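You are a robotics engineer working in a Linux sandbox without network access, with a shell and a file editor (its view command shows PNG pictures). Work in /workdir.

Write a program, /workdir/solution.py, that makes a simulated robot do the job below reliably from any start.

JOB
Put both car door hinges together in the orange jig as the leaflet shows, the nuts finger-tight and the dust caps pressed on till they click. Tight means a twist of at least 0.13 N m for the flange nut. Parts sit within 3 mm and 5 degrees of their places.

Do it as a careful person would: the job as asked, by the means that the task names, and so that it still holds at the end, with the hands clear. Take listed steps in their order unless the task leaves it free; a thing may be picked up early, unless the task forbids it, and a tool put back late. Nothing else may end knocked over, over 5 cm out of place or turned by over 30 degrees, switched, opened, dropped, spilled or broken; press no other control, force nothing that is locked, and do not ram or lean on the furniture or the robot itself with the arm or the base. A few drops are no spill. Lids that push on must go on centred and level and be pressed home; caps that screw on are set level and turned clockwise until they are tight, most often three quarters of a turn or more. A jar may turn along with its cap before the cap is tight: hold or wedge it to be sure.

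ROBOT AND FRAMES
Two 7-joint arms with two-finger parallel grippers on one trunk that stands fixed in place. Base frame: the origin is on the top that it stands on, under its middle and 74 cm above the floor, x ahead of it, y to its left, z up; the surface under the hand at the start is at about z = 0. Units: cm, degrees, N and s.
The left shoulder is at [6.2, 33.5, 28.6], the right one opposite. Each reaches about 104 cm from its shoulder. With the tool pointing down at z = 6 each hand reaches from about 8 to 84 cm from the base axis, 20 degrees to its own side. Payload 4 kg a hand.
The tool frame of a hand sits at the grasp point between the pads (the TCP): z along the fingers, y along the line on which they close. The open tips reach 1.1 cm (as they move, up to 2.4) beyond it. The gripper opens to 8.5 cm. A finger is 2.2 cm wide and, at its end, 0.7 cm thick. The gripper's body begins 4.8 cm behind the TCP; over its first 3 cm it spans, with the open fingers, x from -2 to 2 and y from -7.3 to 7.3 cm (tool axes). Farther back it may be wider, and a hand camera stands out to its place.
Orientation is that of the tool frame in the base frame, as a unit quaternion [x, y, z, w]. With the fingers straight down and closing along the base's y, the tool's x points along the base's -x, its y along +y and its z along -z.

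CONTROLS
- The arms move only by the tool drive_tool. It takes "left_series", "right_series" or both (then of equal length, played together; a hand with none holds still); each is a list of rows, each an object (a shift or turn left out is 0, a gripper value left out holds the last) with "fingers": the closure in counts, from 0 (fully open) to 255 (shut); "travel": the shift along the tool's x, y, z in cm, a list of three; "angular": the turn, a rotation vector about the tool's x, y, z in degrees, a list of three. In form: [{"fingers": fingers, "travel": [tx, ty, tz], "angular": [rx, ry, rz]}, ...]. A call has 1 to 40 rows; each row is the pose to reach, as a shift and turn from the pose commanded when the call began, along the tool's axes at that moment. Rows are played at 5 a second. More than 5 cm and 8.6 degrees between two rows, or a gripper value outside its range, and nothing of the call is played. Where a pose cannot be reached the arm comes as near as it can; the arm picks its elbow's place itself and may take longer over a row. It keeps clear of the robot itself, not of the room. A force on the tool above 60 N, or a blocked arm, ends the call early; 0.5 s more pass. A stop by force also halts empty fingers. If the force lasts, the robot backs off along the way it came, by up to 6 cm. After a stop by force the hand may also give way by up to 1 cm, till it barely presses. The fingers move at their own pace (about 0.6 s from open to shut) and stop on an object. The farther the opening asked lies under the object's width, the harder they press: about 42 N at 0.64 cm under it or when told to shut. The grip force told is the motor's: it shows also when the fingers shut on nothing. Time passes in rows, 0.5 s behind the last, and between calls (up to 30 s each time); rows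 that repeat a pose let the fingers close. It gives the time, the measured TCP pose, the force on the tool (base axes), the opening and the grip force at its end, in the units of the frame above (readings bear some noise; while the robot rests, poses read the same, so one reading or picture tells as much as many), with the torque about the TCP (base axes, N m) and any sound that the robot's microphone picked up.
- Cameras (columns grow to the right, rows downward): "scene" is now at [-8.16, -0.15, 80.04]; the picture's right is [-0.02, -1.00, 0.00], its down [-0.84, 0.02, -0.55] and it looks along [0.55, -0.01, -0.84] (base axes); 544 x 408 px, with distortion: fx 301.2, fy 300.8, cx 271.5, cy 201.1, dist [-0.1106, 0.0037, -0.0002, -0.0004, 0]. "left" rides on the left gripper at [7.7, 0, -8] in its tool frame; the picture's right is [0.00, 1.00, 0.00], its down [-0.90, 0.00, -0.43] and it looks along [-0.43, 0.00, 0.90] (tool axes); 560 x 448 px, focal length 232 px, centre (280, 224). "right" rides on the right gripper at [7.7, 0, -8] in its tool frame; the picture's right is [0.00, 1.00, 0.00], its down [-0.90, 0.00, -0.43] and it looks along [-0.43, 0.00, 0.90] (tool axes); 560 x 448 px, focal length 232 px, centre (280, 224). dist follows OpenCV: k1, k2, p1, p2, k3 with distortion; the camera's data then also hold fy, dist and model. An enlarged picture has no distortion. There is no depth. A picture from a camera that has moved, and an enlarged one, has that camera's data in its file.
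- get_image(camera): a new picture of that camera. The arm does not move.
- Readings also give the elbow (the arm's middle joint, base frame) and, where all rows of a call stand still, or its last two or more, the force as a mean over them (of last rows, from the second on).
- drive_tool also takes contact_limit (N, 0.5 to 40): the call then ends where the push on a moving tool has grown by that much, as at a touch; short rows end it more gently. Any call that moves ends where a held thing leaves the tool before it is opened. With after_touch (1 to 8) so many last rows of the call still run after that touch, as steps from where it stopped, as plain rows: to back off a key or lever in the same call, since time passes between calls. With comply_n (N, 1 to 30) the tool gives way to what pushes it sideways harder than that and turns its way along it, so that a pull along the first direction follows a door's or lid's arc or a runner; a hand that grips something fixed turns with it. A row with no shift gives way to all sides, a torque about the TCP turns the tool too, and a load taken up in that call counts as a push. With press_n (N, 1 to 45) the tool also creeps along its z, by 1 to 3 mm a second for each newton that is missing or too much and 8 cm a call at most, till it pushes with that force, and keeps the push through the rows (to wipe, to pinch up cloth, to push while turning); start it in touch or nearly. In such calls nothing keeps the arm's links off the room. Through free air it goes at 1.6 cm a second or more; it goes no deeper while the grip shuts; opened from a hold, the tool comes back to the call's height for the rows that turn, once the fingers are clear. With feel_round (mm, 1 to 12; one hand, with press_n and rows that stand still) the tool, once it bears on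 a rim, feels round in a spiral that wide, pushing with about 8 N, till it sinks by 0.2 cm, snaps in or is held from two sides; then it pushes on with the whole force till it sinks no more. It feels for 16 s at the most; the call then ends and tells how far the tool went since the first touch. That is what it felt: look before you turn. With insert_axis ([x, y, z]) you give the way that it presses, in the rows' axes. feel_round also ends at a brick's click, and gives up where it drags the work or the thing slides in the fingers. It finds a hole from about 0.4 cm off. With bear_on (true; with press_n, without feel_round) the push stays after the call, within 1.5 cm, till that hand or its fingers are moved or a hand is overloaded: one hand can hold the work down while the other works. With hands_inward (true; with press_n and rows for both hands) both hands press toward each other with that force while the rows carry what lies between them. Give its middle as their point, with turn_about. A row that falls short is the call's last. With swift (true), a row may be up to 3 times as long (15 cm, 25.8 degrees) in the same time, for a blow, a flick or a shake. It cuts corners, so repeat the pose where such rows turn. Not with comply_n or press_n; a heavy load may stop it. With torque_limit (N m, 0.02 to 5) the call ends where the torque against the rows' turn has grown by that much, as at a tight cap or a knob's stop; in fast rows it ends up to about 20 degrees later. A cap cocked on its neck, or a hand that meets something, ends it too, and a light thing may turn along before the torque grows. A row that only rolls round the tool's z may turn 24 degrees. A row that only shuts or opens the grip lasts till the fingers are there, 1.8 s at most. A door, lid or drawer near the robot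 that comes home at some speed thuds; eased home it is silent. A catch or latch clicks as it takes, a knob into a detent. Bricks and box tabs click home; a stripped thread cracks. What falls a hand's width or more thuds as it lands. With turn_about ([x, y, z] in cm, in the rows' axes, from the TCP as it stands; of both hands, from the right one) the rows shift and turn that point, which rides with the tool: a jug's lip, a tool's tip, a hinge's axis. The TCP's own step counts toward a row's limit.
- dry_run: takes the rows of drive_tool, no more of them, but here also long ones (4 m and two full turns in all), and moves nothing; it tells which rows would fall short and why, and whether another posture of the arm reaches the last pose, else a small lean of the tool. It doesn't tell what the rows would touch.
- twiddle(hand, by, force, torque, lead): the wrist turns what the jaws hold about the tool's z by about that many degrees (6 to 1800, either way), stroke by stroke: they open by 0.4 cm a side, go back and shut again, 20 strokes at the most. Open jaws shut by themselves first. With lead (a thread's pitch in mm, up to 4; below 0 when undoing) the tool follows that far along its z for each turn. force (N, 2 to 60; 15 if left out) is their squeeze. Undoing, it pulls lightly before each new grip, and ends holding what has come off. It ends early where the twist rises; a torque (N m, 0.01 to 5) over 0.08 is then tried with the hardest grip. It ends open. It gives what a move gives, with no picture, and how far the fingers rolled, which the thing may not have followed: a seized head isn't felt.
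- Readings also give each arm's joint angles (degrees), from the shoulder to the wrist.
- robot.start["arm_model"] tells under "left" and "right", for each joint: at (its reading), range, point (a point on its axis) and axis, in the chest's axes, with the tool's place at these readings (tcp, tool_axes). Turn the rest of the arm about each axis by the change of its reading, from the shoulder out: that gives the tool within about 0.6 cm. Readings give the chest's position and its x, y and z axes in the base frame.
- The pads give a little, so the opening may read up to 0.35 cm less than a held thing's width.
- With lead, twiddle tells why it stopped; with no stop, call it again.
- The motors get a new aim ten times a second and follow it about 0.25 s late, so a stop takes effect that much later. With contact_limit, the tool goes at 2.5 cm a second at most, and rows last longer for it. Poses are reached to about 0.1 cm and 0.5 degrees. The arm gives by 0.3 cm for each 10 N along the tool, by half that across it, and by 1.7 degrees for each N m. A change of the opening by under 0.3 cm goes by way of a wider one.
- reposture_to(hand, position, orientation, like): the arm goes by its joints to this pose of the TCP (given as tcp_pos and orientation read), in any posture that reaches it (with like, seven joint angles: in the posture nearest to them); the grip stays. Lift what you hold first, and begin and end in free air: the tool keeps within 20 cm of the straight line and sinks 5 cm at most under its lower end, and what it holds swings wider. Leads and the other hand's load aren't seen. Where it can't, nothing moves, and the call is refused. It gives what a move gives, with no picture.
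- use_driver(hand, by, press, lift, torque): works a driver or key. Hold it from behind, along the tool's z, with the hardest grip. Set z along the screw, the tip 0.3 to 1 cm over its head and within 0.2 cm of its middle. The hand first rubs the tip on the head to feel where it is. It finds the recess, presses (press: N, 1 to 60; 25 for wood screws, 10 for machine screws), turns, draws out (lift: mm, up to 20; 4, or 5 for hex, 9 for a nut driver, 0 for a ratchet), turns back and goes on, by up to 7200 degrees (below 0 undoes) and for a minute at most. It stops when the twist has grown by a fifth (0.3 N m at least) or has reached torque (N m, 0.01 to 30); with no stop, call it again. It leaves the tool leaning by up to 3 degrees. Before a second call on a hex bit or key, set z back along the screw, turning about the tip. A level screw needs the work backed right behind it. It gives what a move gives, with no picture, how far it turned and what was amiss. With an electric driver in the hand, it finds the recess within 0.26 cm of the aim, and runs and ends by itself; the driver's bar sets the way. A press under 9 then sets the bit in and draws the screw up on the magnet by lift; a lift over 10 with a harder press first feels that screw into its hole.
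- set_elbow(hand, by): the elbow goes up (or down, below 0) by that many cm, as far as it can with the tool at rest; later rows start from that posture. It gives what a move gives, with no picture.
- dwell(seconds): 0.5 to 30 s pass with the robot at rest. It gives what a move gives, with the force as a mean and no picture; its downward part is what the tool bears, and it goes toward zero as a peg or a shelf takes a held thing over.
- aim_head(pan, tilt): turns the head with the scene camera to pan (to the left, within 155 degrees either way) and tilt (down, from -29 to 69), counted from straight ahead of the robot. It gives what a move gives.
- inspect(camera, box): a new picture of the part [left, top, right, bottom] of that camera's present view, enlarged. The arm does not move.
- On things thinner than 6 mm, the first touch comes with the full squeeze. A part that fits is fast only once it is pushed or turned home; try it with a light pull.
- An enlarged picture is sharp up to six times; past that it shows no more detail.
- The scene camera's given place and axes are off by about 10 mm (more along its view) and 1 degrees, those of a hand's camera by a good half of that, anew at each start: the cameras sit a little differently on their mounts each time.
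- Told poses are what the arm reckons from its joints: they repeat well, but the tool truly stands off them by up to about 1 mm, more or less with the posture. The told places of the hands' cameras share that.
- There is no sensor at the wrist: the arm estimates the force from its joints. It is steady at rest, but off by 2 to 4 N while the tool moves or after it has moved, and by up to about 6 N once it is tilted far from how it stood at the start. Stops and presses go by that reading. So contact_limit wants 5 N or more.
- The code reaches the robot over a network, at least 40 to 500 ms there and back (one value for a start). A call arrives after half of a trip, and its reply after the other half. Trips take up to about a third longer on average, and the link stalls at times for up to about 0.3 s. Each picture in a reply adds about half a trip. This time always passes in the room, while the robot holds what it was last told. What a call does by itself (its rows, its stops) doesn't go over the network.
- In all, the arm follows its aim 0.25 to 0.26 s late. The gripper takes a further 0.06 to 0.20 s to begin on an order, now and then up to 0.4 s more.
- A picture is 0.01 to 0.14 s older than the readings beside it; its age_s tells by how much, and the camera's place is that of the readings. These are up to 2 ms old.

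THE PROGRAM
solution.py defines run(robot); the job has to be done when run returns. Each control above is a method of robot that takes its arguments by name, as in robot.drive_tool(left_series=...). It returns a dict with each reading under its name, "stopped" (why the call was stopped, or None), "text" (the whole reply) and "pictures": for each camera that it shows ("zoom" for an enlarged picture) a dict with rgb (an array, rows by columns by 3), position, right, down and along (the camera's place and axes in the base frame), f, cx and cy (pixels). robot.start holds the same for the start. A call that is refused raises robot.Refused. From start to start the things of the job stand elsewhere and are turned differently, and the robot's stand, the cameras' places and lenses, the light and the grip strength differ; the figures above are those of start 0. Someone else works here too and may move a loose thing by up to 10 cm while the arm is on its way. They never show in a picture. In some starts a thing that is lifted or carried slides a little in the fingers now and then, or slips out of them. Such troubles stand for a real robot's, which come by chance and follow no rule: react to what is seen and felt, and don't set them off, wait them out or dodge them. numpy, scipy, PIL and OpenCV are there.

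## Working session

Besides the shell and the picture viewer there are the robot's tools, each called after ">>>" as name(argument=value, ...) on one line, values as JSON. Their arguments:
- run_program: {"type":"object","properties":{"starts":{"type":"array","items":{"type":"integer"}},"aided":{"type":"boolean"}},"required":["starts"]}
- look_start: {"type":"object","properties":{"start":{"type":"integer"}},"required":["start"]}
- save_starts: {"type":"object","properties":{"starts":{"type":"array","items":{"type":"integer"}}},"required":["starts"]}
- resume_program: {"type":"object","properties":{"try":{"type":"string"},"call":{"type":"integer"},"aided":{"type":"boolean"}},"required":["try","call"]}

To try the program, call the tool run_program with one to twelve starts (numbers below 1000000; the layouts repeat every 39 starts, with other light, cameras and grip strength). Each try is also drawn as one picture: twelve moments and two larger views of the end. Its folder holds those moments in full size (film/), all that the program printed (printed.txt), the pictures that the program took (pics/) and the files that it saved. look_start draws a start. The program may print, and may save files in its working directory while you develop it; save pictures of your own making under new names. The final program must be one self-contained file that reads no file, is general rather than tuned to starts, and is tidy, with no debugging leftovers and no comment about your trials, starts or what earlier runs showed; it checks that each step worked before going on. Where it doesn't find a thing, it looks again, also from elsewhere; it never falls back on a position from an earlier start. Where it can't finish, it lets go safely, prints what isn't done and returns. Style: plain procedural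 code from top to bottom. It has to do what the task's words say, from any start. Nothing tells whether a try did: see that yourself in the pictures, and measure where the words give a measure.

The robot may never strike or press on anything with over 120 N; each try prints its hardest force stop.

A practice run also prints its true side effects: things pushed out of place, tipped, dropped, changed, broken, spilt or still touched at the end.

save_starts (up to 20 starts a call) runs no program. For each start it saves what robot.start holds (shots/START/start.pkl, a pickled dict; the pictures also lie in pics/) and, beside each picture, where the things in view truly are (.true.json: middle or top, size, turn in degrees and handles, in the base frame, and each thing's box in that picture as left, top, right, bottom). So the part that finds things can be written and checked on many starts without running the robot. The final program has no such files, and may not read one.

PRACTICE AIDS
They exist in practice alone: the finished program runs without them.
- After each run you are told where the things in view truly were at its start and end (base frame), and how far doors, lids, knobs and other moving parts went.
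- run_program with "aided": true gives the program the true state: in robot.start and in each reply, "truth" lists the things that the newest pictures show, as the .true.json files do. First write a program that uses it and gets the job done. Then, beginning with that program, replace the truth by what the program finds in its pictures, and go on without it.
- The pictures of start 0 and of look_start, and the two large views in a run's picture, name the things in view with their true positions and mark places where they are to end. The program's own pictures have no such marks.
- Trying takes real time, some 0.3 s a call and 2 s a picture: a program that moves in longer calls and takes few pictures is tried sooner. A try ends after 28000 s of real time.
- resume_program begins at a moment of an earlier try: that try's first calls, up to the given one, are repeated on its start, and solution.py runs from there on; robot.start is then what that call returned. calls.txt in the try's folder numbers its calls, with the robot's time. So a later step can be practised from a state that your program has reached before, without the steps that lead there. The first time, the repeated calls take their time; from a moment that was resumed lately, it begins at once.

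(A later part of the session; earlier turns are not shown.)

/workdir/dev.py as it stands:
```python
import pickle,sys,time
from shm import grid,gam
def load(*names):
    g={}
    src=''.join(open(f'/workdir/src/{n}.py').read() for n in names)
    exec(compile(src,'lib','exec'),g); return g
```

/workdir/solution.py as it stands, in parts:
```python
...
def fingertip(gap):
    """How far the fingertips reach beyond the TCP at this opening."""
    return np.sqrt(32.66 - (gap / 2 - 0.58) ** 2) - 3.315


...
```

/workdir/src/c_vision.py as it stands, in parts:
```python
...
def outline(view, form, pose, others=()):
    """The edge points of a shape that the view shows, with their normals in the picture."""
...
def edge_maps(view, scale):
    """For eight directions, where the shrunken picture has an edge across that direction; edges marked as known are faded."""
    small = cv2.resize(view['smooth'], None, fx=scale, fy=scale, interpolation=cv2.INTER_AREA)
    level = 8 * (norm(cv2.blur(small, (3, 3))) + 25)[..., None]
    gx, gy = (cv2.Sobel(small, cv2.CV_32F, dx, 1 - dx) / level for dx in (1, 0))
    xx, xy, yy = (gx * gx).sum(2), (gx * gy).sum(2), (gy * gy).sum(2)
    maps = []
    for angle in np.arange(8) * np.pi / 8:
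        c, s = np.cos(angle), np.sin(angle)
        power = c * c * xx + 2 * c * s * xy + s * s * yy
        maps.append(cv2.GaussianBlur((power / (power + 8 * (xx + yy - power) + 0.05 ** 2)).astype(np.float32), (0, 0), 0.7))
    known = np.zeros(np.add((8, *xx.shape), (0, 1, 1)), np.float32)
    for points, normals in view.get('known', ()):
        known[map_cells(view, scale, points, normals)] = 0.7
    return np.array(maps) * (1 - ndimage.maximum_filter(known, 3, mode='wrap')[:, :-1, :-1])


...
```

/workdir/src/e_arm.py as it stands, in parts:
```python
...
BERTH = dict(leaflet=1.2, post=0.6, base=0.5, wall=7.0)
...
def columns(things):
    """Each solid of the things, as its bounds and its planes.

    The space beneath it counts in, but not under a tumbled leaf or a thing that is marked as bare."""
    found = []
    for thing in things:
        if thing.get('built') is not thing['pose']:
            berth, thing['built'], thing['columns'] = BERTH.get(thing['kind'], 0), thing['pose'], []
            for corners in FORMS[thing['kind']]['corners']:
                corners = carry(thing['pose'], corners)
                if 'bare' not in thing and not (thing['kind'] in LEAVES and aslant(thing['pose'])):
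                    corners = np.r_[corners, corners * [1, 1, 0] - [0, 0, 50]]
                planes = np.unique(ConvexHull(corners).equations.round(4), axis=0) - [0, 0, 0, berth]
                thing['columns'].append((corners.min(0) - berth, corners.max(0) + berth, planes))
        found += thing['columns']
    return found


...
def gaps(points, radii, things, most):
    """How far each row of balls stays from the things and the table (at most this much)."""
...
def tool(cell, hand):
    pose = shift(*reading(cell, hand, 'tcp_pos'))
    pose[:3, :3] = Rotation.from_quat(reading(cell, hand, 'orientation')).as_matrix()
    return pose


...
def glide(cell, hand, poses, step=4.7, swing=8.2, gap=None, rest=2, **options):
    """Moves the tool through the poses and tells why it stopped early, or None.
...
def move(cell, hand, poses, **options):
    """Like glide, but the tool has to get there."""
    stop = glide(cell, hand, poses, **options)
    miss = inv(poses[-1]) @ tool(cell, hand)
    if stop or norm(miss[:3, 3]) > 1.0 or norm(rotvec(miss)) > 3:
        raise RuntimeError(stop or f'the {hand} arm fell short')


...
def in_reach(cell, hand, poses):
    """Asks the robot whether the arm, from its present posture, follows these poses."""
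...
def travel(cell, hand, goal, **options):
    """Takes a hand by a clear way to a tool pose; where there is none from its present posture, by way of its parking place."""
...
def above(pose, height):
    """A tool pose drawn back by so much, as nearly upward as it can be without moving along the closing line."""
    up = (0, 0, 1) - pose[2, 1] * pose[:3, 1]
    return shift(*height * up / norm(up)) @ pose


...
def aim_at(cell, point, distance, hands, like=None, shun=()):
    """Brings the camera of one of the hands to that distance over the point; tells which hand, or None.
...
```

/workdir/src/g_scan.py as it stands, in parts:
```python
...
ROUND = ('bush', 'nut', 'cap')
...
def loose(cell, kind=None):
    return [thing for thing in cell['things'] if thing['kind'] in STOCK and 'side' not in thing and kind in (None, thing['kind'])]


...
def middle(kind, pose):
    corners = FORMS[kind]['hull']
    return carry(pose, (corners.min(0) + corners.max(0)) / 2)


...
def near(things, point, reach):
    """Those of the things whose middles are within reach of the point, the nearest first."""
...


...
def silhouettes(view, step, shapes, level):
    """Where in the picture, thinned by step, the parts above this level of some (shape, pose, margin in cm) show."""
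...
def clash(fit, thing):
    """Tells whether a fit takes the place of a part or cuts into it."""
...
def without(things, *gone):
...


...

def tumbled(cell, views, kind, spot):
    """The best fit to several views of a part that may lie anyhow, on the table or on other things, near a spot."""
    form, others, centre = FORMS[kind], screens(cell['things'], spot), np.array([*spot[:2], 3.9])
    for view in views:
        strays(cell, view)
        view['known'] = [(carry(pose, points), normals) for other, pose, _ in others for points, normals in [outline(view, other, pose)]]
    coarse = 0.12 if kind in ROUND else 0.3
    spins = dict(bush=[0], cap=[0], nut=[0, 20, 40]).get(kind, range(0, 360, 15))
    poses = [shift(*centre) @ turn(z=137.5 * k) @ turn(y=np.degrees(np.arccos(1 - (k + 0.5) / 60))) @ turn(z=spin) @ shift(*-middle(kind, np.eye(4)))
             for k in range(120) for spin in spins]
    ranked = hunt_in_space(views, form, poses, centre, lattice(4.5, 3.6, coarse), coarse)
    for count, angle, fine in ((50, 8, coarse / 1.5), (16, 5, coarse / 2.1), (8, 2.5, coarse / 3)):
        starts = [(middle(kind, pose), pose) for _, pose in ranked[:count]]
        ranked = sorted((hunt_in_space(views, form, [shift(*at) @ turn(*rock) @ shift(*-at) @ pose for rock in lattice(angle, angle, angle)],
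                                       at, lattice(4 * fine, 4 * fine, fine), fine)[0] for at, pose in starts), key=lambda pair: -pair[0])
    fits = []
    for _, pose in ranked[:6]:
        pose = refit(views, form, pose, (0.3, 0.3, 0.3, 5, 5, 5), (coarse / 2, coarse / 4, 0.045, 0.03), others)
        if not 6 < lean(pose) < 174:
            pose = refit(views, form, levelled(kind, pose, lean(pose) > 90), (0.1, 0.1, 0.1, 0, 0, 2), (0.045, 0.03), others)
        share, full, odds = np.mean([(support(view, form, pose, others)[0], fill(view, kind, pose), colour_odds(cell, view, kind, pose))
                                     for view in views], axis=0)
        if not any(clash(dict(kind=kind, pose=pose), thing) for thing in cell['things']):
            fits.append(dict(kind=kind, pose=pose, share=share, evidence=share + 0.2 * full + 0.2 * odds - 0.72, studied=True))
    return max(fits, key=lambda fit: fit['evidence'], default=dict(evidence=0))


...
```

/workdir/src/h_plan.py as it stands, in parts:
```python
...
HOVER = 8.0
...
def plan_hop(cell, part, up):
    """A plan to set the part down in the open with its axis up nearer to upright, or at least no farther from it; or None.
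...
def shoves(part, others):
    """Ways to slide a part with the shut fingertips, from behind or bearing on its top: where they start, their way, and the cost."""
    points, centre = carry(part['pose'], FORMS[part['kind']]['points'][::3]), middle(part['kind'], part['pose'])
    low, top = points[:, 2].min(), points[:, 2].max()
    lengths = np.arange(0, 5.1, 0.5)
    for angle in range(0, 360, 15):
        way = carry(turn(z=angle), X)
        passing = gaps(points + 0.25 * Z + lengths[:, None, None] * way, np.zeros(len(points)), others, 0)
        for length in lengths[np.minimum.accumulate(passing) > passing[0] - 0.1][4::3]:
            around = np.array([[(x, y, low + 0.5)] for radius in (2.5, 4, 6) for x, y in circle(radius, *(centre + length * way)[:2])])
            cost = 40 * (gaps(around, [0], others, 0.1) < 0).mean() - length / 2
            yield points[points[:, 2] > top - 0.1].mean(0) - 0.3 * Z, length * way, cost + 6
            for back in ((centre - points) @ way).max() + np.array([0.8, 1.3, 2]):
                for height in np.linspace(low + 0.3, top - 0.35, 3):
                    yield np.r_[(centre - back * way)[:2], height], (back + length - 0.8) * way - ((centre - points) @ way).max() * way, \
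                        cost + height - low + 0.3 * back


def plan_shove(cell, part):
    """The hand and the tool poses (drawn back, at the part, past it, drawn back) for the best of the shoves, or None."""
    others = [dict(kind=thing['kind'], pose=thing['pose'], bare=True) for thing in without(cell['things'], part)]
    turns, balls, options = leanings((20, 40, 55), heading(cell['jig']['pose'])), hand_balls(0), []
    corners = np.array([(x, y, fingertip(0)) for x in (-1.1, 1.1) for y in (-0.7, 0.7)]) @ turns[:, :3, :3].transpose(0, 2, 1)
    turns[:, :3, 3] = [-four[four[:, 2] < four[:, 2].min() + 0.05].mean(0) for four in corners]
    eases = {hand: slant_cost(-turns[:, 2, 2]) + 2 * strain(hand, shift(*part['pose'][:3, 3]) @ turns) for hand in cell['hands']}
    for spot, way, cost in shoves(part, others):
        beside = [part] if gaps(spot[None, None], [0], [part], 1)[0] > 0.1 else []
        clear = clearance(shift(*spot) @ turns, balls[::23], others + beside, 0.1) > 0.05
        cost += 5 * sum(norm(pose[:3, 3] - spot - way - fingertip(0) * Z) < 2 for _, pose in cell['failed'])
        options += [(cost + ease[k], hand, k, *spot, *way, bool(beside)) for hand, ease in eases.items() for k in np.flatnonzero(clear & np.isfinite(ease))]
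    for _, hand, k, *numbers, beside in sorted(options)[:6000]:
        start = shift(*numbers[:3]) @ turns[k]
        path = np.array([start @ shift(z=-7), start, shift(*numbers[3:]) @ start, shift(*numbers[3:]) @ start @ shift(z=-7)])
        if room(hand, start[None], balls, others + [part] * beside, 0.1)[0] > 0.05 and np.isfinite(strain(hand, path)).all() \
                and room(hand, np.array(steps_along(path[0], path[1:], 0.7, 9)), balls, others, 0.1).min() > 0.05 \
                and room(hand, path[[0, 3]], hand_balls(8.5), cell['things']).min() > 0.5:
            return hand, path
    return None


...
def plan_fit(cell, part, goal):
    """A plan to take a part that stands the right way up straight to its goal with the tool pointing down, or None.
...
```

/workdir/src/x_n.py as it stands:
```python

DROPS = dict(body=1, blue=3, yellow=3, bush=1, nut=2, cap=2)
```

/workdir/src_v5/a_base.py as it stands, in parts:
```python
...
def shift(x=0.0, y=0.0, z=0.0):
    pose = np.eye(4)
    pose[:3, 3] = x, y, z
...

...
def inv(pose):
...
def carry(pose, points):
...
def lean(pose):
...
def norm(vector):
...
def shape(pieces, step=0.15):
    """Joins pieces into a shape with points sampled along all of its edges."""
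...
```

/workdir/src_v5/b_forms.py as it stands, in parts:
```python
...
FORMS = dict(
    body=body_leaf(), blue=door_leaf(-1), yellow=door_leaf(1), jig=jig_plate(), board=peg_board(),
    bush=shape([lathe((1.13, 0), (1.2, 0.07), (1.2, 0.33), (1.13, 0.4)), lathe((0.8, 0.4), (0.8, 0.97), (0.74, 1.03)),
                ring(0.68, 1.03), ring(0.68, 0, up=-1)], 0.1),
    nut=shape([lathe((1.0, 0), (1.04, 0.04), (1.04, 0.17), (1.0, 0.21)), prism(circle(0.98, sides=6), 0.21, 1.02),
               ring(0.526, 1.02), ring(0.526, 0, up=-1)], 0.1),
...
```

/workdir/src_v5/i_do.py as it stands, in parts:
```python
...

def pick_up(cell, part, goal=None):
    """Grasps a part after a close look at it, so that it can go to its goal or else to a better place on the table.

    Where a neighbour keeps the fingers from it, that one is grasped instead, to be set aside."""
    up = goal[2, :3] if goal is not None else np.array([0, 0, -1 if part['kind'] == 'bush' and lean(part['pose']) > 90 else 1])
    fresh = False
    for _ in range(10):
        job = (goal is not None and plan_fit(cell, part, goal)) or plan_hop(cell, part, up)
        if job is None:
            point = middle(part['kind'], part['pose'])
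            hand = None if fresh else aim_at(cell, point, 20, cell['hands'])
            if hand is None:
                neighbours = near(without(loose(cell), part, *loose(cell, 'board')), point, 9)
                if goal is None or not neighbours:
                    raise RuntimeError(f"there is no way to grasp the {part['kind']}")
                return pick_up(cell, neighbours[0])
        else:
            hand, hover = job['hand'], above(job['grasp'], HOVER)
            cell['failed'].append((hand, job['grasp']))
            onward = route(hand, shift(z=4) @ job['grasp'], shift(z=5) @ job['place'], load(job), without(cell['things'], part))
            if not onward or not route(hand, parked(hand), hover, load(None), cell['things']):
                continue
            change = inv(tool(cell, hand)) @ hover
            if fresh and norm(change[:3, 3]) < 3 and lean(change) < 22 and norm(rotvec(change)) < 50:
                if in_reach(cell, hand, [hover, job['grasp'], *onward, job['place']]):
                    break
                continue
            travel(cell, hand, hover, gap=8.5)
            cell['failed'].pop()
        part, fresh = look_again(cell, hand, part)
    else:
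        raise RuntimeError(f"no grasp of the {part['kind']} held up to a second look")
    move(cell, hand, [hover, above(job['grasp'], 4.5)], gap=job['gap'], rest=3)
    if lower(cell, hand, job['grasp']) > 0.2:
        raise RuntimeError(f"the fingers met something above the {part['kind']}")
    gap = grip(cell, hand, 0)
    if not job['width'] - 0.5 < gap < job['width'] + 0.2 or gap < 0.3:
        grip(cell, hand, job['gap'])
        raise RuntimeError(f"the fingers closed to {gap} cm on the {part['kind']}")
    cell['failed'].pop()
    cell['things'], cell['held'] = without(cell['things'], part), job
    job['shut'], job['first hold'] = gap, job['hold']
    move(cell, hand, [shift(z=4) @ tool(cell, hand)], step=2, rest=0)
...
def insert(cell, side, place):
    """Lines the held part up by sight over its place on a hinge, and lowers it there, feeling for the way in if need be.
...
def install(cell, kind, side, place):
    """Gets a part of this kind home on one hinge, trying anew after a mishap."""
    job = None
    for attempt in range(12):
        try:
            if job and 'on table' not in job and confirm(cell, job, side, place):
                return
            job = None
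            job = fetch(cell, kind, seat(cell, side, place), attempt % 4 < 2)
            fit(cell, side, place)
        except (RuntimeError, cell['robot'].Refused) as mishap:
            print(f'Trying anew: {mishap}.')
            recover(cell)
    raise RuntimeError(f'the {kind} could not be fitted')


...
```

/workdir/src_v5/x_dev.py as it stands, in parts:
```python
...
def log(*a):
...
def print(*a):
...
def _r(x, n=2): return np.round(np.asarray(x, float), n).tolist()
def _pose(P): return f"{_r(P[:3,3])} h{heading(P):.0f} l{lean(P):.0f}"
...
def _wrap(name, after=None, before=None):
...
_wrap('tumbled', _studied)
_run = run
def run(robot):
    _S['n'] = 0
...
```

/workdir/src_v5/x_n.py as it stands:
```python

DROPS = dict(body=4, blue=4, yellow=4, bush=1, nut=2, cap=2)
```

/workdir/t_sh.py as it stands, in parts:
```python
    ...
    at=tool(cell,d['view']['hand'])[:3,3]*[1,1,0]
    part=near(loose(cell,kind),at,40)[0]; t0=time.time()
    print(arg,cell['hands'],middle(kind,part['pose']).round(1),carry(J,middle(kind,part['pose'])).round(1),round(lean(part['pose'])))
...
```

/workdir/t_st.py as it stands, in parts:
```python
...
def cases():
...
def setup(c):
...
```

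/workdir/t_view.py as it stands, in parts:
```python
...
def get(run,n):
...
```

```bash
cd /workdir; export OMP_NUM_THREADS=1 OPENBLAS_NUM_THREADS=1; python3 - <<'E'
def sub(p,old,new):
    s=open(p).read(); assert s.count(old)==1,(p,old,s.count(old)); open(p,'w').write(s.replace(old,new))
sub('src/e_arm.py','''    The space beneath it counts in, but not under a tumbled leaf or a thing that is marked as bare."""''','''    The space beneath it counts in, but not under a tumbled leaf; a thing marked as bare lacks that space and some of its berth."""''')
sub('src/e_arm.py',"berth, thing['built'], thing['columns'] = BERTH.get(thing['kind'], 0), thing['pose'], []","berth, thing['built'], thing['columns'] = max(0, BERTH.get(thing['kind'], 0) - 0.45 * ('bare' in thing)), thing['pose'], []")
E
sed -i 's/part=near(loose(cell,kind),at,40)\[0\]/part=near(loose(cell,kind),at,40)[0] if loose(cell,kind) else None/' t_sh.py; grep -n "VIEW 15[5-9]\|VIEW 16[0-3]" -A1 runs/027_start276/log.txt | cut -c1-160; timeout 500 python3 t_sh.py 027_start275:190:bush 027_start276:156:bush
```

```text
829:2396 1535.9 VIEW 155 call 738 study left 24
830-2412 1535.9   studied bush [28.2, -4.9, 2.1] [28.25, -4.96, 2.21] l42 s 0.60 e 0.22 truth [([28.7, -10.0, 3.7], 180), ([28.2, -4.9, 2.1], 138), ([28.8, 0.0,
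--
832:2440 1560.1 VIEW 156 call 741 look_again left 60
833-2441 1560.1   scan: cap0.82 board0.70 bush0.61 nut0.64 board0.42 bush0.60 nut0.56 odd [[44.0, 19.0, 0.0]]
834:2444 1560.1 VIEW 157 call 742 look_again left 18
835-2445 1560.1   scan: cap0.82 board0.70 bush0.61 nut0.64 board0.42 nut0.56 bush0.60 odd [[44.0, 19.0, 0.0]]
--
839:2473 1577.6 VIEW 158 call 745 look_again left 60
840-2475 1577.6   scan: cap0.82 nut0.64 board0.42 nut0.56 bush0.60 board0.81 bush0.79 odd [[44.0, 19.0, 0.0], [32.0, -25.0, 0.0]]
841:2477 1577.6 VIEW 159 call 746 look_again left 18
842-2478 1577.6   scan: cap0.82 nut0.64 board0.42 nut0.56 bush0.60 board0.71 bush0.72 odd [[44.0, 19.0, 0.0], [32.0, -25.0, 0.0]]
--
856:2508 1600.8 VIEW 160 call 759 look_again left 60
857-2509 1600.8   scan: cap0.82 nut0.64 board0.42 bush0.60 board0.71 bush0.55 nut0.60 odd [[44.0, 19.0, 0.0], [32.0, -25.0, 0.0]]
858:2512 1600.8 VIEW 161 call 760 look_again left 18
859-2512 1600.8   scan: cap0.82 nut0.64 board0.42 bush0.60 board0.71 nut0.60 bush0.67 odd [[44.0, 19.0, 0.0], [32.0, -25.0, 0.0]]
--
867:2527 1613.8 VIEW 162 call 768 insert left 9
868-2527 1613.8   held  [-0.11, 0.0, 0.02] [-0.0, -0.3, -0.0] trim 0.03
--
877:2546 1623.8 VIEW 163 call 776 confirm left 14
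878-2546 1623.8   pin [-0.02, 0.02] -0.2
027_start275:190:bush ['left', 'right'] [ 5.8 -1.7  0.8] [  1.6 -19.7   0.8] 120
   left tilt 55 tip [  3.2 -20.6   1.2] way [-2.4  0.6  0. ] True 20s
   left tilt 55 tip [  3.2 -20.6   1.2] way [-2.4  0.6  0. ] True 35s
027_start276:156:bush ['left', 'right'] [28.3 -5.   2.2] [-0.1  2.9  2.2] 42
   left tilt 20 tip [-0.6  3.8  3.2] way [-0. -5.  0.] True 1s
   left tilt 0 tip [-0.3  2.9  2.7] way [-1.3 -4.8  0. ] True 3s
```

```bash
cd /workdir; export OMP_NUM_THREADS=1 OPENBLAS_NUM_THREADS=1; python3 - <<'E'
def sub(p,old,new):
    s=open(p).read(); assert s.count(old)==1,(p,old,s.count(old)); open(p,'w').write(s.replace(old,new))
sub('src/i_do.py','''def pick_up(cell, part, goal=None):
    """Grasps a part after a close look at it, so that it can go to its goal or else to a better place on the table.

    Where a neighbour keeps the fingers from it, that one is grasped instead, to be set aside."""
    up = goal[2, :3] if goal is not None else np.array([0, 0, -1 if part['kind'] == 'bush' and lean(part['pose']) > 90 else 1])
    fresh = False
    for _ in range(10):
        job = (goal is not None and plan_fit(cell, part, goal)) or plan_hop(cell, part, up)
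        if job is None:
            point = middle(part['kind'], part['pose'])
            hand = None if fresh else aim_at(cell, point, 20, cell['hands'])
            if hand is None:
                neighbours = near(without(loose(cell), part, *loose(cell, 'board')), point, 9)
                if goal is None or not neighbours:
                    raise RuntimeError(f"there is no way to grasp the {part['kind']}")
                return pick_up(cell, neighbours[0])
        else:
''','''def shove(cell, part):
    """Slides a part toward the open with the shut fingertips, where there is room for that."""
    hand, path = plan_shove(cell, part)
    if hand:
        way = shift(*path[2][:3, 3] - path[1][:3, 3])
        cell['failed'].append((hand, path[2]))
        travel(cell, hand, path[0], gap=0)
        glide(cell, hand, [path[1]], step=0.3, contact_limit=6)
        start = tool(cell, hand) @ shift(z=0.1)
        glide(cell, hand, [start, way @ start], step=0.3, contact_limit=15)
        pose = shift(*0.8 * (tool(cell, hand) - start)[:2, 3]) @ part['pose']
        cell['things'] = [*without(cell['things'], part), dict(kind=part['kind'], pose=pose)]
        glide(cell, hand, [tool(cell, hand) @ shift(z=-7)], step=2, rest=0)


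def approach(cell, part, goal):
    """Brings a hand over a part and looks closely, till a plan holds: for its goal, or else for a better place on the table.

    Gives the part as it lies, and the plan or None."""
    up = goal[2, :3] if goal is not None else np.array([0, 0, -1 if part['kind'] == 'bush' and lean(part['pose']) > 90 else 1])
    fresh = False
    for _ in range(10):
        job = (goal is not None and plan_fit(cell, part, goal)) or plan_hop(cell, part, up)
        if job is None:
            hand = None if fresh else aim_at(cell, middle(part['kind'], part['pose']), 20, cell['hands'])
            if hand is None:
                break
        else:
''')
sub('src/i_do.py','''                if in_reach(cell, hand, [hover, job['grasp'], *onward, job['place']]):
                    break
                continue
''','''                if in_reach(cell, hand, [hover, job['grasp'], *onward, job['place']]):
                    return part, job
                continue
''')
sub('src/i_do.py','''    else:
        raise RuntimeError(f"no grasp of the {part['kind']} held up to a second look")
    move(cell, hand, [hover, above(job['grasp'], 4.5)], gap=job['gap'], rest=3)
''','''    return part, None


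def pick_up(cell, part, goal=None):
    """Grasps a part and lifts it. If there is no way to, a neighbour is grasped to be set aside, or else the part is shoved."""
    part, job = approach(cell, part, goal)
    if job is None:
        neighbours = near(without(loose(cell), part, *loose(cell, 'board')), middle(part['kind'], part['pose']), 9)
        if goal is not None and neighbours:
            return pick_up(cell, neighbours[0])
        shove(cell, part)
        raise RuntimeError(f"there was no way to grasp the {part['kind']}")
    hand = job['hand']
    move(cell, hand, [above(job['grasp'], HOVER), above(job['grasp'], 4.5)], gap=job['gap'], rest=3)
''')
sub('src/h_plan.py','''            return hand, path
    return None
''','''            return hand, path
    return None, None
''')
sub('src/h_plan.py','for the best of the shoves, or None."""','for the best of the shoves, if there is one."""')
sub('src/h_plan.py','''            for back in ((centre - points) @ way).max() + np.array([0.8, 1.3, 2]):
                for height in np.linspace(low + 0.3, top - 0.35, 3):
                    yield np.r_[(centre - back * way)[:2], height], (back + length - 0.8) * way - ((centre - points) @ way).max() * way, \\
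                        cost + height - low + 0.3 * back
''','''            rear = centre - ((centre - points) @ way).max() * way
            for back in (0.8, 1.3, 2):
                for height in np.linspace(low + 0.4, top - 0.35, 3):
                    yield np.r_[(rear - back * way)[:2], height], (back + length - 0.7) * way, cost + height - low + 0.3 * back
''')
E
sed -i 's/      if r:/      if r[0]:/' t_sh.py; paste /tmp/st1.txt /tmp/st2.txt | tail -n +11
```

```text
026_start256 97 body err 0.1 l106 s 0.43 e 0.07 42s	026_start256 97 body err 0.1 l106 s 0.46 e 0.10 46s
026_start256 107 body err 0.1 l106 s 0.48 e 0.08 45s	026_start256 107 body err 0.1 l106 s 0.48 e 0.09 44s
```

```bash
ps aux | grep t_st | head; sleep 560; paste /tmp/st1.txt /tmp/st2.txt | tail -n +13
```

```text
agent     8664  0.0  0.0   4320  2696 ?        S    03:19   0:00 grep t_st
026_start261 18 body err 0.1 l91 s 0.51 e 0.18 27s	026_start261 18 body err 0.1 l91 s 0.53 e 0.20 28s
026_start261 29 body err 0.3 l23 s 0.45 e 0.03 30s	026_start261 29 body err 0.3 l23 s 0.47 e 0.05 31s
026_start261 39 body err 0.2 l80 s 0.41 e 0.02 30s	026_start261 39 body err 0.2 l80 s 0.43 e 0.05 31s
026_start261 50 body err 0.0 l90 s 0.48 e 0.14 30s	026_start261 50 body err 0.0 l90 s 0.52 e 0.18 31s
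026_start261 66 body err 0.2 l107 s 0.42 e 0.08 33s	026_start261 66 body err 0.1 l108 s 0.46 e 0.12 33s
026_start261 73 body err 0.2 l90 s 0.44 e 0.09 30s	026_start261 73 body err 0.2 l90 s 0.46 e 0.11 31s
026_start261 83 body err 0.1 l107 s 0.45 e 0.12 29s	026_start261 83 body err 0.1 l107 s 0.48 e 0.15 29s
026_start263 19 body err 0.1 l90 s 0.52 e 0.18 27s	026_start263 19 body err 0.1 l90 s 0.54 e 0.20 27s
026_start263 28 body err 0.0 l0 s 0.54 e 0.20 29s	026_start263 28 body err 0.0 l0 s 0.56 e 0.21 28s
026_start263 36 body err 0.1 l0 s 0.58 e 0.20 26s	026_start263 36 body err 0.1 l0 s 0.61 e 0.23 28s
026_start263 59 body err 0.1 l107 s 0.43 e 0.08 28s	026_start263 59 body err 0.1 l107 s 0.47 e 0.12 29s
026_start263 64 body err 0.1 l90 s 0.41 e 0.07 27s	026_start263 64 body err 0.1 l91 s 0.42 e 0.08 26s
026_start263 74 body err 0.1 l71 s 0.53 e 0.19 30s	026_start263 74 body err 0.1 l71 s 0.54 e 0.21 27s
026_start263 91 body err 0.2 l91 s 0.42 e 0.04 24s	026_start263 91 body err 0.2 l91 s 0.44 e 0.07 27s
027_start275 18 body err 0.1 l16 s 0.58 e 0.21 28s	027_start275 18 body err 0.1 l16 s 0.60 e 0.23 29s
027_start275 32 body err 0.1 l124 s 0.44 e 0.10 28s	027_start275 32 body err 0.1 l124 s 0.47 e 0.13 27s
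027_start275 36 body err 0.1 l124 s 0.43 e 0.10 31s	027_start275 36 body err 0.1 l124 s 0.46 e 0.12 31s
027_start275 41 body err 0.1 l124 s 0.45 e 0.12 30s	027_start275 41 body err 0.1 l124 s 0.47 e 0.14 29s
027_start275 70 bush err 0.1 l0 s 0.58 e 0.14 12s	027_start275 70 bush err 0.6 l169 s 0.55 e 0.11 12s
027_start275 85 bush err 0.2 l120 s 0.50 e 0.16 12s	027_start275 85 bush err 0.2 l119 s 0.51 e 0.16 12s
027_start275 99 blue err 0.2 l90 s 0.43 e 0.06 19s	027_start275 99 blue err 0.2 l90 s 0.44 e 0.07 18s
027_start275 109 blue err 0.1 l66 s 0.50 e 0.10 22s	027_start275 109 blue err 0.1 l66 s 0.54 e 0.15 21s
```

```bash
sleep 575; paste /tmp/st1.txt /tmp/st2.txt | tail -n +35
```

```text
027_start275 119 blue err 2.2 l61 s 0.34 e -0.09 24s	027_start275 119 blue err 2.4 l61 s 0.34 e -0.09 20s
027_start275 123 blue err 0.1 l90 s 0.42 e 0.04 20s	027_start275 123 blue err 0.1 l90 s 0.42 e 0.04 19s
027_start275 145 yellow err 99.0 l90 s 0.33 e -0.18 21s	027_start275 145 yellow err 99.0 l88 s 0.30 e -0.29 21s
027_start275 149 yellow err 0.2 l91 s 0.41 e 0.05 23s	027_start275 149 yellow err 0.1 l90 s 0.44 e 0.08 21s
027_start275 163 bush err 99.0 l69 s 0.41 e -0.27 11s	027_start275 163 bush err 99.0 l97 s 0.39 e -0.14 12s
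027_start275 180 bush err 0.2 l119 s 0.46 e 0.10 11s	027_start275 180 bush err 0.2 l120 s 0.45 e 0.09 12s
027_start276 17 body err 0.1 l90 s 0.41 e 0.07 30s	027_start276 17 body err 0.1 l90 s 0.41 e 0.07 29s
027_start276 31 body err 0.1 l91 s 0.47 e 0.13 33s	027_start276 31 body err 0.1 l91 s 0.48 e 0.15 33s
027_start276 46 bush err 0.1 l167 s 0.60 e 0.25 11s	027_start276 46 bush err 0.1 l165 s 0.58 e 0.24 12s
027_start276 67 bush err 0.1 l120 s 0.60 e 0.26 13s	027_start276 67 bush err 0.1 l120 s 0.61 e 0.28 13s
027_start276 81 blue err 0.1 l90 s 0.46 e 0.09 23s	027_start276 81 blue err 0.1 l90 s 0.47 e 0.10 20s
027_start276 93 blue err 0.1 l90 s 0.40 e 0.07 22s	027_start276 93 blue err 0.1 l91 s 0.42 e 0.09 21s
027_start276 103 blue err 0.1 l90 s 0.44 e 0.07 21s	027_start276 103 blue err 0.1 l89 s 0.48 e 0.11 22s
027_start276 117 yellow err 0.2 l91 s 0.49 e 0.16 21s	027_start276 117 yellow err 0.2 l91 s 0.51 e 0.17 23s
027_start276 131 yellow err 0.1 l155 s 0.53 e 0.19 20s	027_start276 131 yellow err 0.1 l155 s 0.55 e 0.21 21s
027_start276 138 yellow err 0.1 l90 s 0.52 e 0.19 17s	027_start276 138 yellow err 0.1 l90 s 0.53 e 0.20 20s
027_start276 153 bush err 0.1 l42 s 0.59 e 0.22 14s	027_start276 153 bush err 0.1 l43 s 0.59 e 0.22 13s
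027_start276 186 cap err 99.0 l74 s 0.43 e -0.22 9s	027_start276 186 cap err 99.0 l74 s 0.46 e -0.19 8s
027_start277 23 body err 0.1 l92 s 0.42 e 0.06 28s	027_start277 23 body err 0.1 l92 s 0.44 e 0.07 27s
027_start277 32 yellow err 0.2 l0 s 0.32 e -0.05 22s	027_start277 32 yellow err 0.2 l0 s 0.33 e -0.04 18s
027_start277 37 body err 0.1 l90 s 0.38 e 0.02 30s	027_start277 37 body err 0.1 l90 s 0.41 e 0.05 31s
027_start277 44 yellow err 0.1 l0 s 0.35 e -0.02 23s	027_start277 44 yellow err 0.1 l0 s 0.36 e -0.01 23s
027_start277 49 body err 0.1 l90 s 0.32 e -0.03 30s	027_start277 49 body err 0.1 l90 s 0.34 e -0.02 33s
027_start277 54 body err 8.5 l79 s 0.25 e -0.27 34s	027_start277 54 body err 8.5 l79 s 0.27 e -0.25 33s
027_start277 72 body err 7.3 l73 s 0.19 e -0.33 31s	027_start277 72 body err 6.0 l160 s 0.29 e -0.30 33s
027_start277 75 body err 99.0 l93 s 0.25 e -0.41 33s	027_start277 75 body err 99.0 l92 s 0.24 e -0.48 32s
```

```bash
sleep 500; paste /tmp/st1.txt /tmp/st2.txt | tail -n +59
```

```text
027_start277 72 body err 7.3 l73 s 0.19 e -0.33 31s	027_start277 72 body err 6.0 l160 s 0.29 e -0.30 33s
027_start277 75 body err 99.0 l93 s 0.25 e -0.41 33s	027_start277 75 body err 99.0 l92 s 0.24 e -0.48 32s
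027_start277 78 body err 99.0 l111 s 0.27 e -0.25 30s	027_start277 78 body err 99.0 l164 s 0.28 e -0.37 30s
027_start277 81 body err 99.0 l162 s 0.29 e -0.23 31s	027_start277 81 body err 99.0 l90 s 0.30 e -0.22 26s
027_start277 86 body err 6.9 l163 s 0.26 e -0.30 32s	027_start277 86 body err 7.9 l103 s 0.19 e -0.39 30s
027_start277 103 body err 99.0 l129 s 0.26 e -0.46 32s	027_start277 103 body err 99.0 l150 s 0.19 e -0.33 32s
027_start277 106 body err 99.0 l167 s 0.30 e -0.21 29s	027_start277 106 body err 99.0 l159 s 0.27 e -0.25 30s
027_start277 109 body err 99.0 l123 s 0.20 e -0.38 29s	027_start277 109 body err 99.0 l55 s 0.23 e -0.35 28s
027_start277 114 body err 0.2 l92 s 0.38 e 0.01 26s	027_start277 114 body err 0.1 l91 s 0.42 e 0.05 28s
027_start277 131 body err 99.0 l97 s 0.24 e -0.29 28s	027_start277 131 body err 99.0 l136 s 0.39 e -0.13 25s
027_start277 134 body err 99.0 l139 s 0.20 e -0.46 30s	027_start277 134 body err 99.0 l139 s 0.21 e -0.44 23s
027_start277 137 body err 99.0 l96 s 0.36 e -0.16 30s	027_start277 137 body err 99.0 l94 s 0.36 e -0.17 29s
027_start277 142 body err 1.0 l87 s 0.32 e -0.03 29s	027_start277 142 body err 0.8 l89 s 0.37 e 0.03 29s
027_start277 159 body err 99.0 l124 s 0.19 e -0.33 30s	027_start277 159 body err 99.0 l88 s 0.27 e -0.25 30s
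027_start277 162 body err 99.0 l92 s 0.29 e -0.22 29s	027_start277 162 body err 99.0 l92 s 0.30 e -0.21 28s
027_start277 165 body err 99.0 l128 s 0.29 e -0.43 30s	027_start277 165 body err 99.0 l126 s 0.25 e -0.41 27s
027_start277 170 body err 0.1 l92 s 0.37 e 0.01 30s	027_start277 170 body err 0.2 l90 s 0.44 e 0.08 29s
027_start277 179 body err 0.2 l90 s 0.43 e 0.08 28s	027_start277 179 body err 0.2 l90 s 0.44 e 0.09 28s
027_start277 207 bush err 99.0 l154 s 0.31 e -0.26 13s	027_start277 207 bush err 99.0 l153 s 0.31 e -0.25 10s
027_start278 15 body err 0.0 l84 s 0.47 e 0.12 30s	027_start278 15 body err 0.1 l84 s 0.48 e 0.14 30s
	027_start278 91 bush err 0.2 l0 s 0.48 e 0.14 12s
	027_start278 163 bush err 0.2 l6 s 0.48 e 0.13 12s
```

```bash
cd /workdir; export OMP_NUM_THREADS=1 OPENBLAS_NUM_THREADS=1; pkill -f t_st.py; python3 t_view.py o 027_start277:{54,55,56,86,87,88}
```

```text
(no output)
```

View /tmp/m.png

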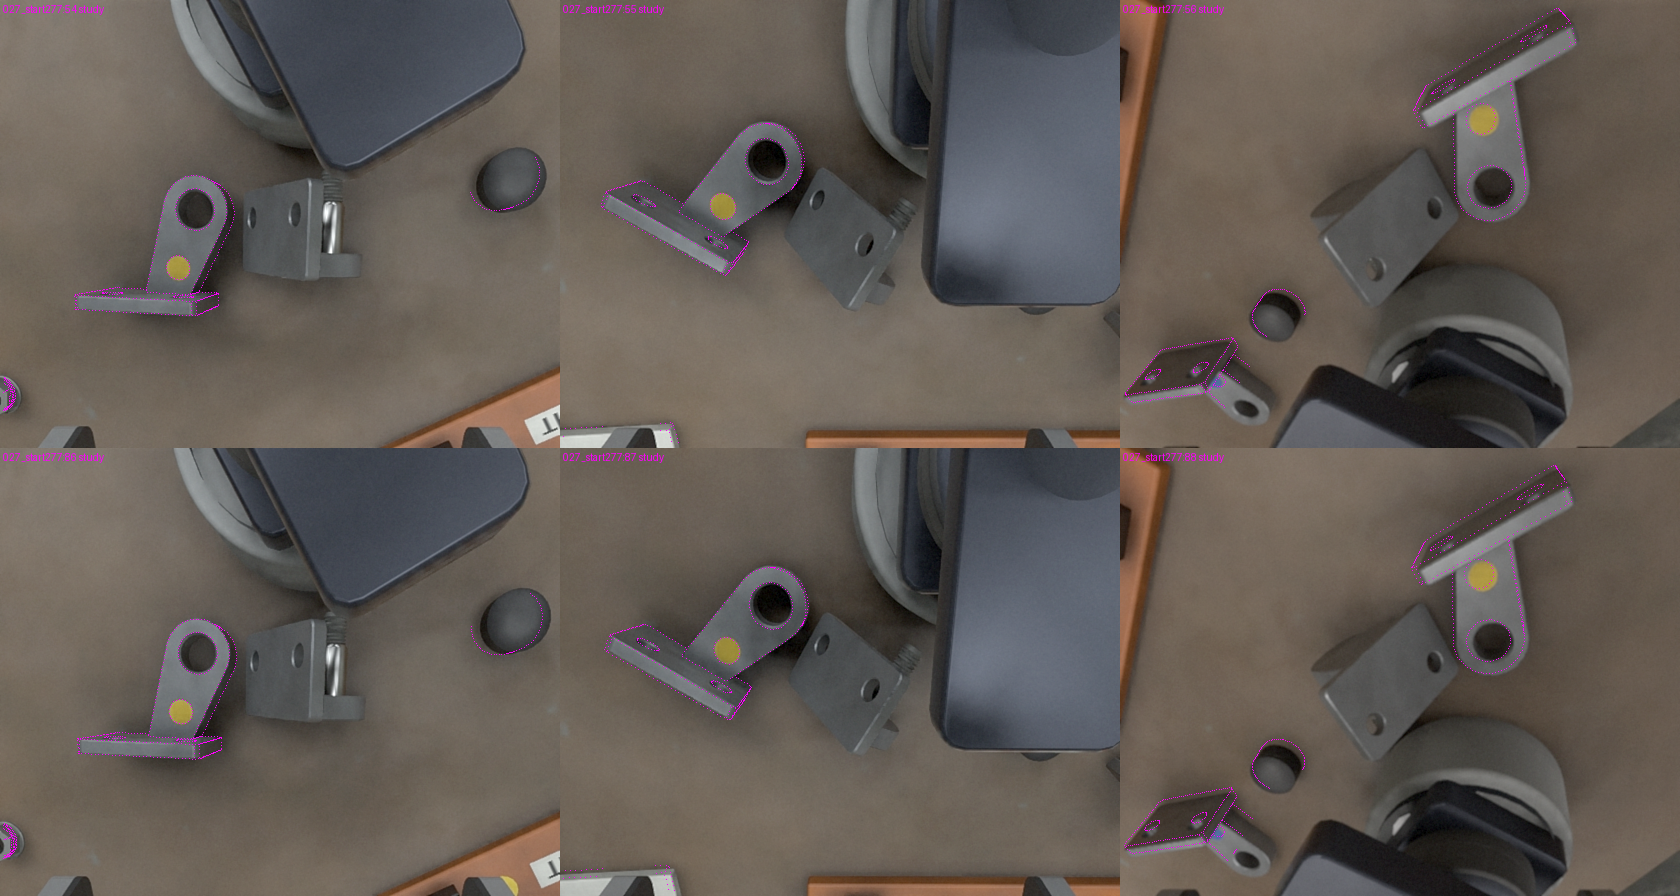

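```bash
cd /workdir; export OMP_NUM_THREADS=1 OPENBLAS_NUM_THREADS=1; python3 - <<'E'
def sub(p,old,new):
    s=open(p).read(); assert s.count(old)==1,(p,old,s.count(old)); open(p,'w').write(s.replace(old,new))
sub('src/c_vision.py','''    return np.array(maps) * (1 - ndimage.maximum_filter(known, 3, mode='wrap')[:, :-1, :-1])
''','''    robot = cv2.resize(view.get('robot', np.zeros((1, 1))).astype(np.float32), xx.shape[::-1])
    return np.array(maps) * (1 - ndimage.maximum_filter(known, 3, mode='wrap')[:, :-1, :-1]) * (1 - 0.8 * robot)
''')
sub('src/c_vision.py','edges marked as known are faded."""','edges marked as known or as the robot\'s fade."""')
sub('src/g_scan.py','''for points, normals in [outline(view, other, pose)]]
''','''for points, normals in [outline(view, other, pose)]]
        view['robot'] = silhouettes(view, 2, [(other, pose, 0.2) for other, pose, _ in view['covers']], -1)
''')
sub('src/g_scan.py','''        starts = [(middle(kind, pose), pose) for _, pose in ranked[:count]]
''','''        starts = [(middle(kind, pose), pose) for _, pose in ranked[:4 * count] if sunk(cell, kind, pose) < 0.25 + fine + angle / 40][:count]
''')
sub('src/g_scan.py','''        if not any(clash(dict(kind=kind, pose=pose), thing) for thing in cell['things']):
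            fits.append(dict(kind=kind, pose=pose, share=share, evidence=share + 0.2 * full + 0.2 * odds - 0.72, studied=True))
''','''        if sunk(cell, kind, pose) < 0.35 and not any(clash(dict(kind=kind, pose=pose), thing) for thing in cell['things']):
            fits.append(dict(kind=kind, pose=pose, share=share, evidence=share + 0.2 * full + 0.2 * odds - 0.66, studied=True))
''')
sub('src/g_scan.py','''def tumbled(cell''','''def sunk(cell, kind, pose):
    """How deep a part in this pose would stick in the table, the jig or a board."""
    points = carry(pose, FORMS[kind]['points'][::4])
    return -gaps(points[None], np.zeros(len(points)), [cell['jig'], *loose(cell, 'board')], 0)[0]


def tumbled(cell''')
E
cat > t_st2.py <<'E'
from t_st import *
want=sys.argv[1:]
for c in cases():
    if f'{c[0][-3:]}:{c[1][0]}' not in want: continue
    cell,views,kind,spot,tr=setup(c); t0=time.time()
    r=tumbled(cell,views,kind,spot)
    if 'pose' in r:
        err=min([norm(middle(kind,r['pose'])-t[0]) for t in tr],default=99)
        print(c[0],c[1][0],kind,f"err {err:.1f} l{lean(r['pose']):.0f} s {r['share']:.2f} e {r['evidence']:.2f} sunk {sunk(cell,kind,r['pose']):.2f} {time.time()-t0:.0f}s",flush=True)
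    else: print(c[0],c[1][0],'none')
E
(timeout 550 python3 t_st2.py 277:54 277:72 277:86 277:142 275:119 275:70 278:91 278:163 277:131 277:137 > /tmp/a.txt 2>&1 &); timeout 550 python3 t_st2.py 236:24 256:37 256:107 261:29 261:39 275:109 276:153 276:46 275:32 276:103 276:186 275:163; sleep 30; cat /tmp/a.txt
```

```text
026_start236 24 body err 0.4 l95 s 0.36 e 0.07 sunk -0.00 30s
026_start256 37 body err 0.2 l65 s 0.56 e 0.18 sunk 0.01 31s
026_start256 107 body err 0.1 l106 s 0.47 e 0.14 sunk -0.00 27s
026_start261 29 body err 0.3 l23 s 0.45 e 0.09 sunk -0.00 32s
026_start261 39 body err 0.2 l80 s 0.41 e 0.08 sunk -0.00 27s
027_start275 32 body err 0.1 l124 s 0.44 e 0.16 sunk 0.02 31s
027_start275 109 blue err 0.1 l66 s 0.50 e 0.16 sunk 0.02 24s
027_start275 163 bush err 99.0 l100 s 0.38 e -0.22 sunk 0.25 13s
027_start276 46 bush err 0.1 l167 s 0.60 e 0.31 sunk -0.00 15s
027_start276 103 blue err 0.1 l90 s 0.44 e 0.13 sunk -0.00 25s
027_start276 153 bush err 0.1 l42 s 0.59 e 0.28 sunk -0.00 15s
027_start276 186 cap err 99.0 l77 s 0.36 e -0.28 sunk -0.00 8s
027_start275 70 bush err 0.5 l143 s 0.39 e 0.01 sunk 0.18 10s
027_start275 119 blue err 2.2 l61 s 0.34 e -0.03 sunk -0.00 25s
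027_start277 54 body err 0.1 l90 s 0.40 e 0.12 sunk -0.00 32s
027_start277 72 body err 0.2 l91 s 0.41 e 0.08 sunk -0.00 33s
027_start277 86 body err 0.1 l91 s 0.37 e 0.08 sunk -0.00 31s
027_start277 131 body err 99.0 l70 s 0.22 e -0.24 sunk 0.20 29s
027_start277 137 body err 99.0 l93 s 0.28 e -0.18 sunk 0.07 30s
027_start277 142 body err 0.1 l90 s 0.40 e 0.13 sunk -0.00 36s
027_start278 91 bush err 0.1 l7 s 0.50 e 0.21 sunk 0.12 14s
027_start278 163 bush err 0.1 l0 s 0.48 e 0.19 sunk 0.03 13s
```

```bash
cd /workdir; export OMP_NUM_THREADS=1 OPENBLAS_NUM_THREADS=1; cat > /tmp/dbg.py <<'E'
import sys; sys.path.insert(0,'/workdir')
from t_st import *
import t_view
G=tumbled.__globals__
h0=G['hunt_in_space']
def h(views,form,poses,centre,offsets,fin):
    r=h0(views,form,poses,centre,offsets,fin)
    if len(poses)>100:
        for k,(s,p) in enumerate(r):
            if k<6 or (lean(p)<25 and k<90): print(k,round(s,2),round(lean(p)),middle('bush',p).round(2),round(sunk(cell,'bush',p),2))
    return r
G['hunt_in_space']=h
for c in cases():
    if f'{c[0][-3:]}:{c[1][0]}' in sys.argv[1:]:
        cell,views,kind,spot,tr=setup(c); print(tr, carry(inv(cell['jig']['pose']),spot)); r=tumbled(cell,views,kind,spot)
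E
python3 /tmp/dbg.py 275:70; python3 t_view.py n 027_start275:{70,71,72}
```

```text
[([25.8, -2.2, 1.5], 180)] [2.25890196 0.48791777 1.5       ]
0 1.11 7 [25.82 -2.24  0.9 ] 0.77
1 1.1 20 [25.82 -2.48  1.02] 0.86
2 1.09 25 [25.82 -2.12  1.38] 0.57
3 1.08 17 [25.82 -2.12  1.14] 0.69
4 1.07 31 [25.7  -2.36  1.02] 1.01
5 1.03 13 [25.94 -2.36  0.78] 0.99
10 0.99 22 [26.06 -2.24  1.14] 0.78
```

View /tmp/m.png

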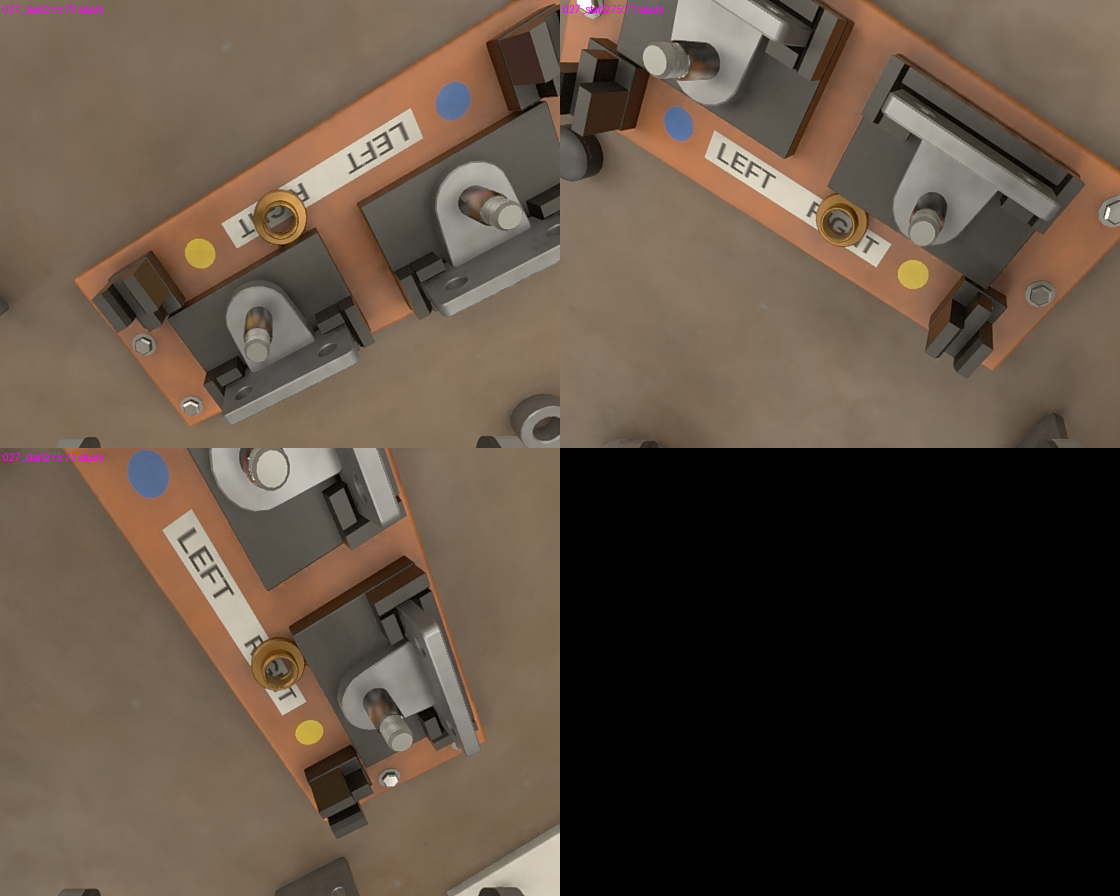

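```bash
cd /workdir; export OMP_NUM_THREADS=1 OPENBLAS_NUM_THREADS=1; python3 - <<'E'
def sub(p,old,new):
    s=open(p).read(); assert s.count(old)==1,(p,old,s.count(old)); open(p,'w').write(s.replace(old,new))
sub('src/g_scan.py','''        starts = [(middle(kind, pose), pose) for _, pose in ranked[:4 * count] if sunk(cell, kind, pose) < 0.25 + fine + angle / 40][:count]
''','''        lifted = [shift(z=max(0, sunk(cell, kind, pose) - 1.5 * fine)) @ pose for _, pose in ranked[:count]]
        starts = [(middle(kind, pose), pose) for pose in lifted]
''')
E
(timeout 550 python3 t_st2.py 277:54 277:72 277:86 277:142 275:119 275:70 278:91 278:163 277:131 277:137 275:85 275:180 276:67 256:65 > /tmp/a.txt 2>&1 &); timeout 550 python3 t_st2.py 236:24 256:37 256:107 261:29 261:39 275:109 276:153 276:46 275:32 276:103 276:186 275:163 263:74 278:15; sleep 20; cat /tmp/a.txt
```

```text
026_start236 24 body err 0.4 l95 s 0.36 e 0.07 sunk -0.00 25s
026_start256 37 body err 0.2 l65 s 0.56 e 0.17 sunk 0.01 27s
026_start256 107 body err 0.1 l106 s 0.48 e 0.14 sunk -0.00 22s
026_start261 29 body err 0.3 l23 s 0.45 e 0.09 sunk -0.00 24s
026_start261 39 body err 0.2 l80 s 0.41 e 0.08 sunk -0.00 31s
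026_start263 74 body err 0.1 l71 s 0.52 e 0.25 sunk -0.00 33s
027_start275 32 body err 0.1 l124 s 0.44 e 0.16 sunk 0.02 33s
027_start275 109 blue err 0.1 l66 s 0.50 e 0.16 sunk 0.03 26s
027_start275 163 bush err 99.0 l100 s 0.29 e -0.18 sunk 0.04 13s
027_start276 46 bush err 0.1 l166 s 0.60 e 0.31 sunk -0.00 13s
027_start276 103 blue err 0.1 l90 s 0.44 e 0.13 sunk -0.00 24s
027_start276 153 bush err 0.1 l42 s 0.60 e 0.28 sunk -0.00 14s
027_start276 186 cap err 99.0 l80 s 0.45 e -0.19 sunk -0.00 9s
027_start278 15 body err 0.1 l84 s 0.47 e 0.18 sunk -0.00 33s
026_start256 65 cap err 0.2 l0 s 0.68 e 0.35 sunk -0.00 5s
027_start275 70 bush err 0.1 l0 s 0.58 e 0.20 sunk 0.03 11s
027_start275 85 bush err 0.2 l120 s 0.50 e 0.22 sunk 0.07 12s
027_start275 119 blue err 2.2 l61 s 0.34 e -0.03 sunk -0.00 21s
027_start275 180 bush err 0.2 l120 s 0.46 e 0.16 sunk 0.10 10s
027_start276 67 bush err 0.1 l120 s 0.59 e 0.32 sunk -0.00 9s
027_start277 54 body err 0.1 l90 s 0.40 e 0.12 sunk -0.00 27s
027_start277 72 body err 0.2 l91 s 0.41 e 0.08 sunk -0.00 30s
027_start277 86 body err 0.1 l91 s 0.37 e 0.08 sunk -0.00 35s
027_start277 131 none
027_start277 137 body err 99.0 l93 s 0.30 e -0.17 sunk 0.25 31s
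027_start277 142 body err 0.1 l90 s 0.40 e 0.13 sunk -0.00 34s
027_start278 91 bush err 0.2 l7 s 0.50 e 0.21 sunk 0.08 14s
027_start278 163 bush err 0.1 l0 s 0.48 e 0.19 sunk 0.03 14s
```

```bash
cd /workdir; python3 - <<'E'
def sub(p,old,new):
    s=open(p).read(); assert s.count(old)==1,(p,old,s.count(old)); open(p,'w').write(s.replace(old,new))
sub('src/g_scan.py',"        if not 6 < lean(pose) < 174:","        if min(lean(pose), 180 - lean(pose)) < (10 if kind in ROUND else 6):")
sub('src/x_dev.py',"_run = run\n","""_wrap('plan_shove', lambda r, cell, part: log('  plan shove', part['kind'], _pose(part['pose']), r[0], r[0] and f"tilt {180-lean(r[1][1]):.0f} tip {_r(carry(r[1][1], (0, 0, fingertip(0))), 1)} way {_r((r[1][2]-r[1][1])[:3, 3], 1)}"))
_run = run
""")
E
echo '
DROPS = dict(bush=1, nut=3, cap=3)' > src/x_n.py; ./mk.sh x_n x_drop x_dev; sed -i 's/for attempt in range(12):/for attempt in range(14):/' solution.py; python3 -m pyflakes solution.py 2>/dev/null | head
```

```text
2087 solution.py
```

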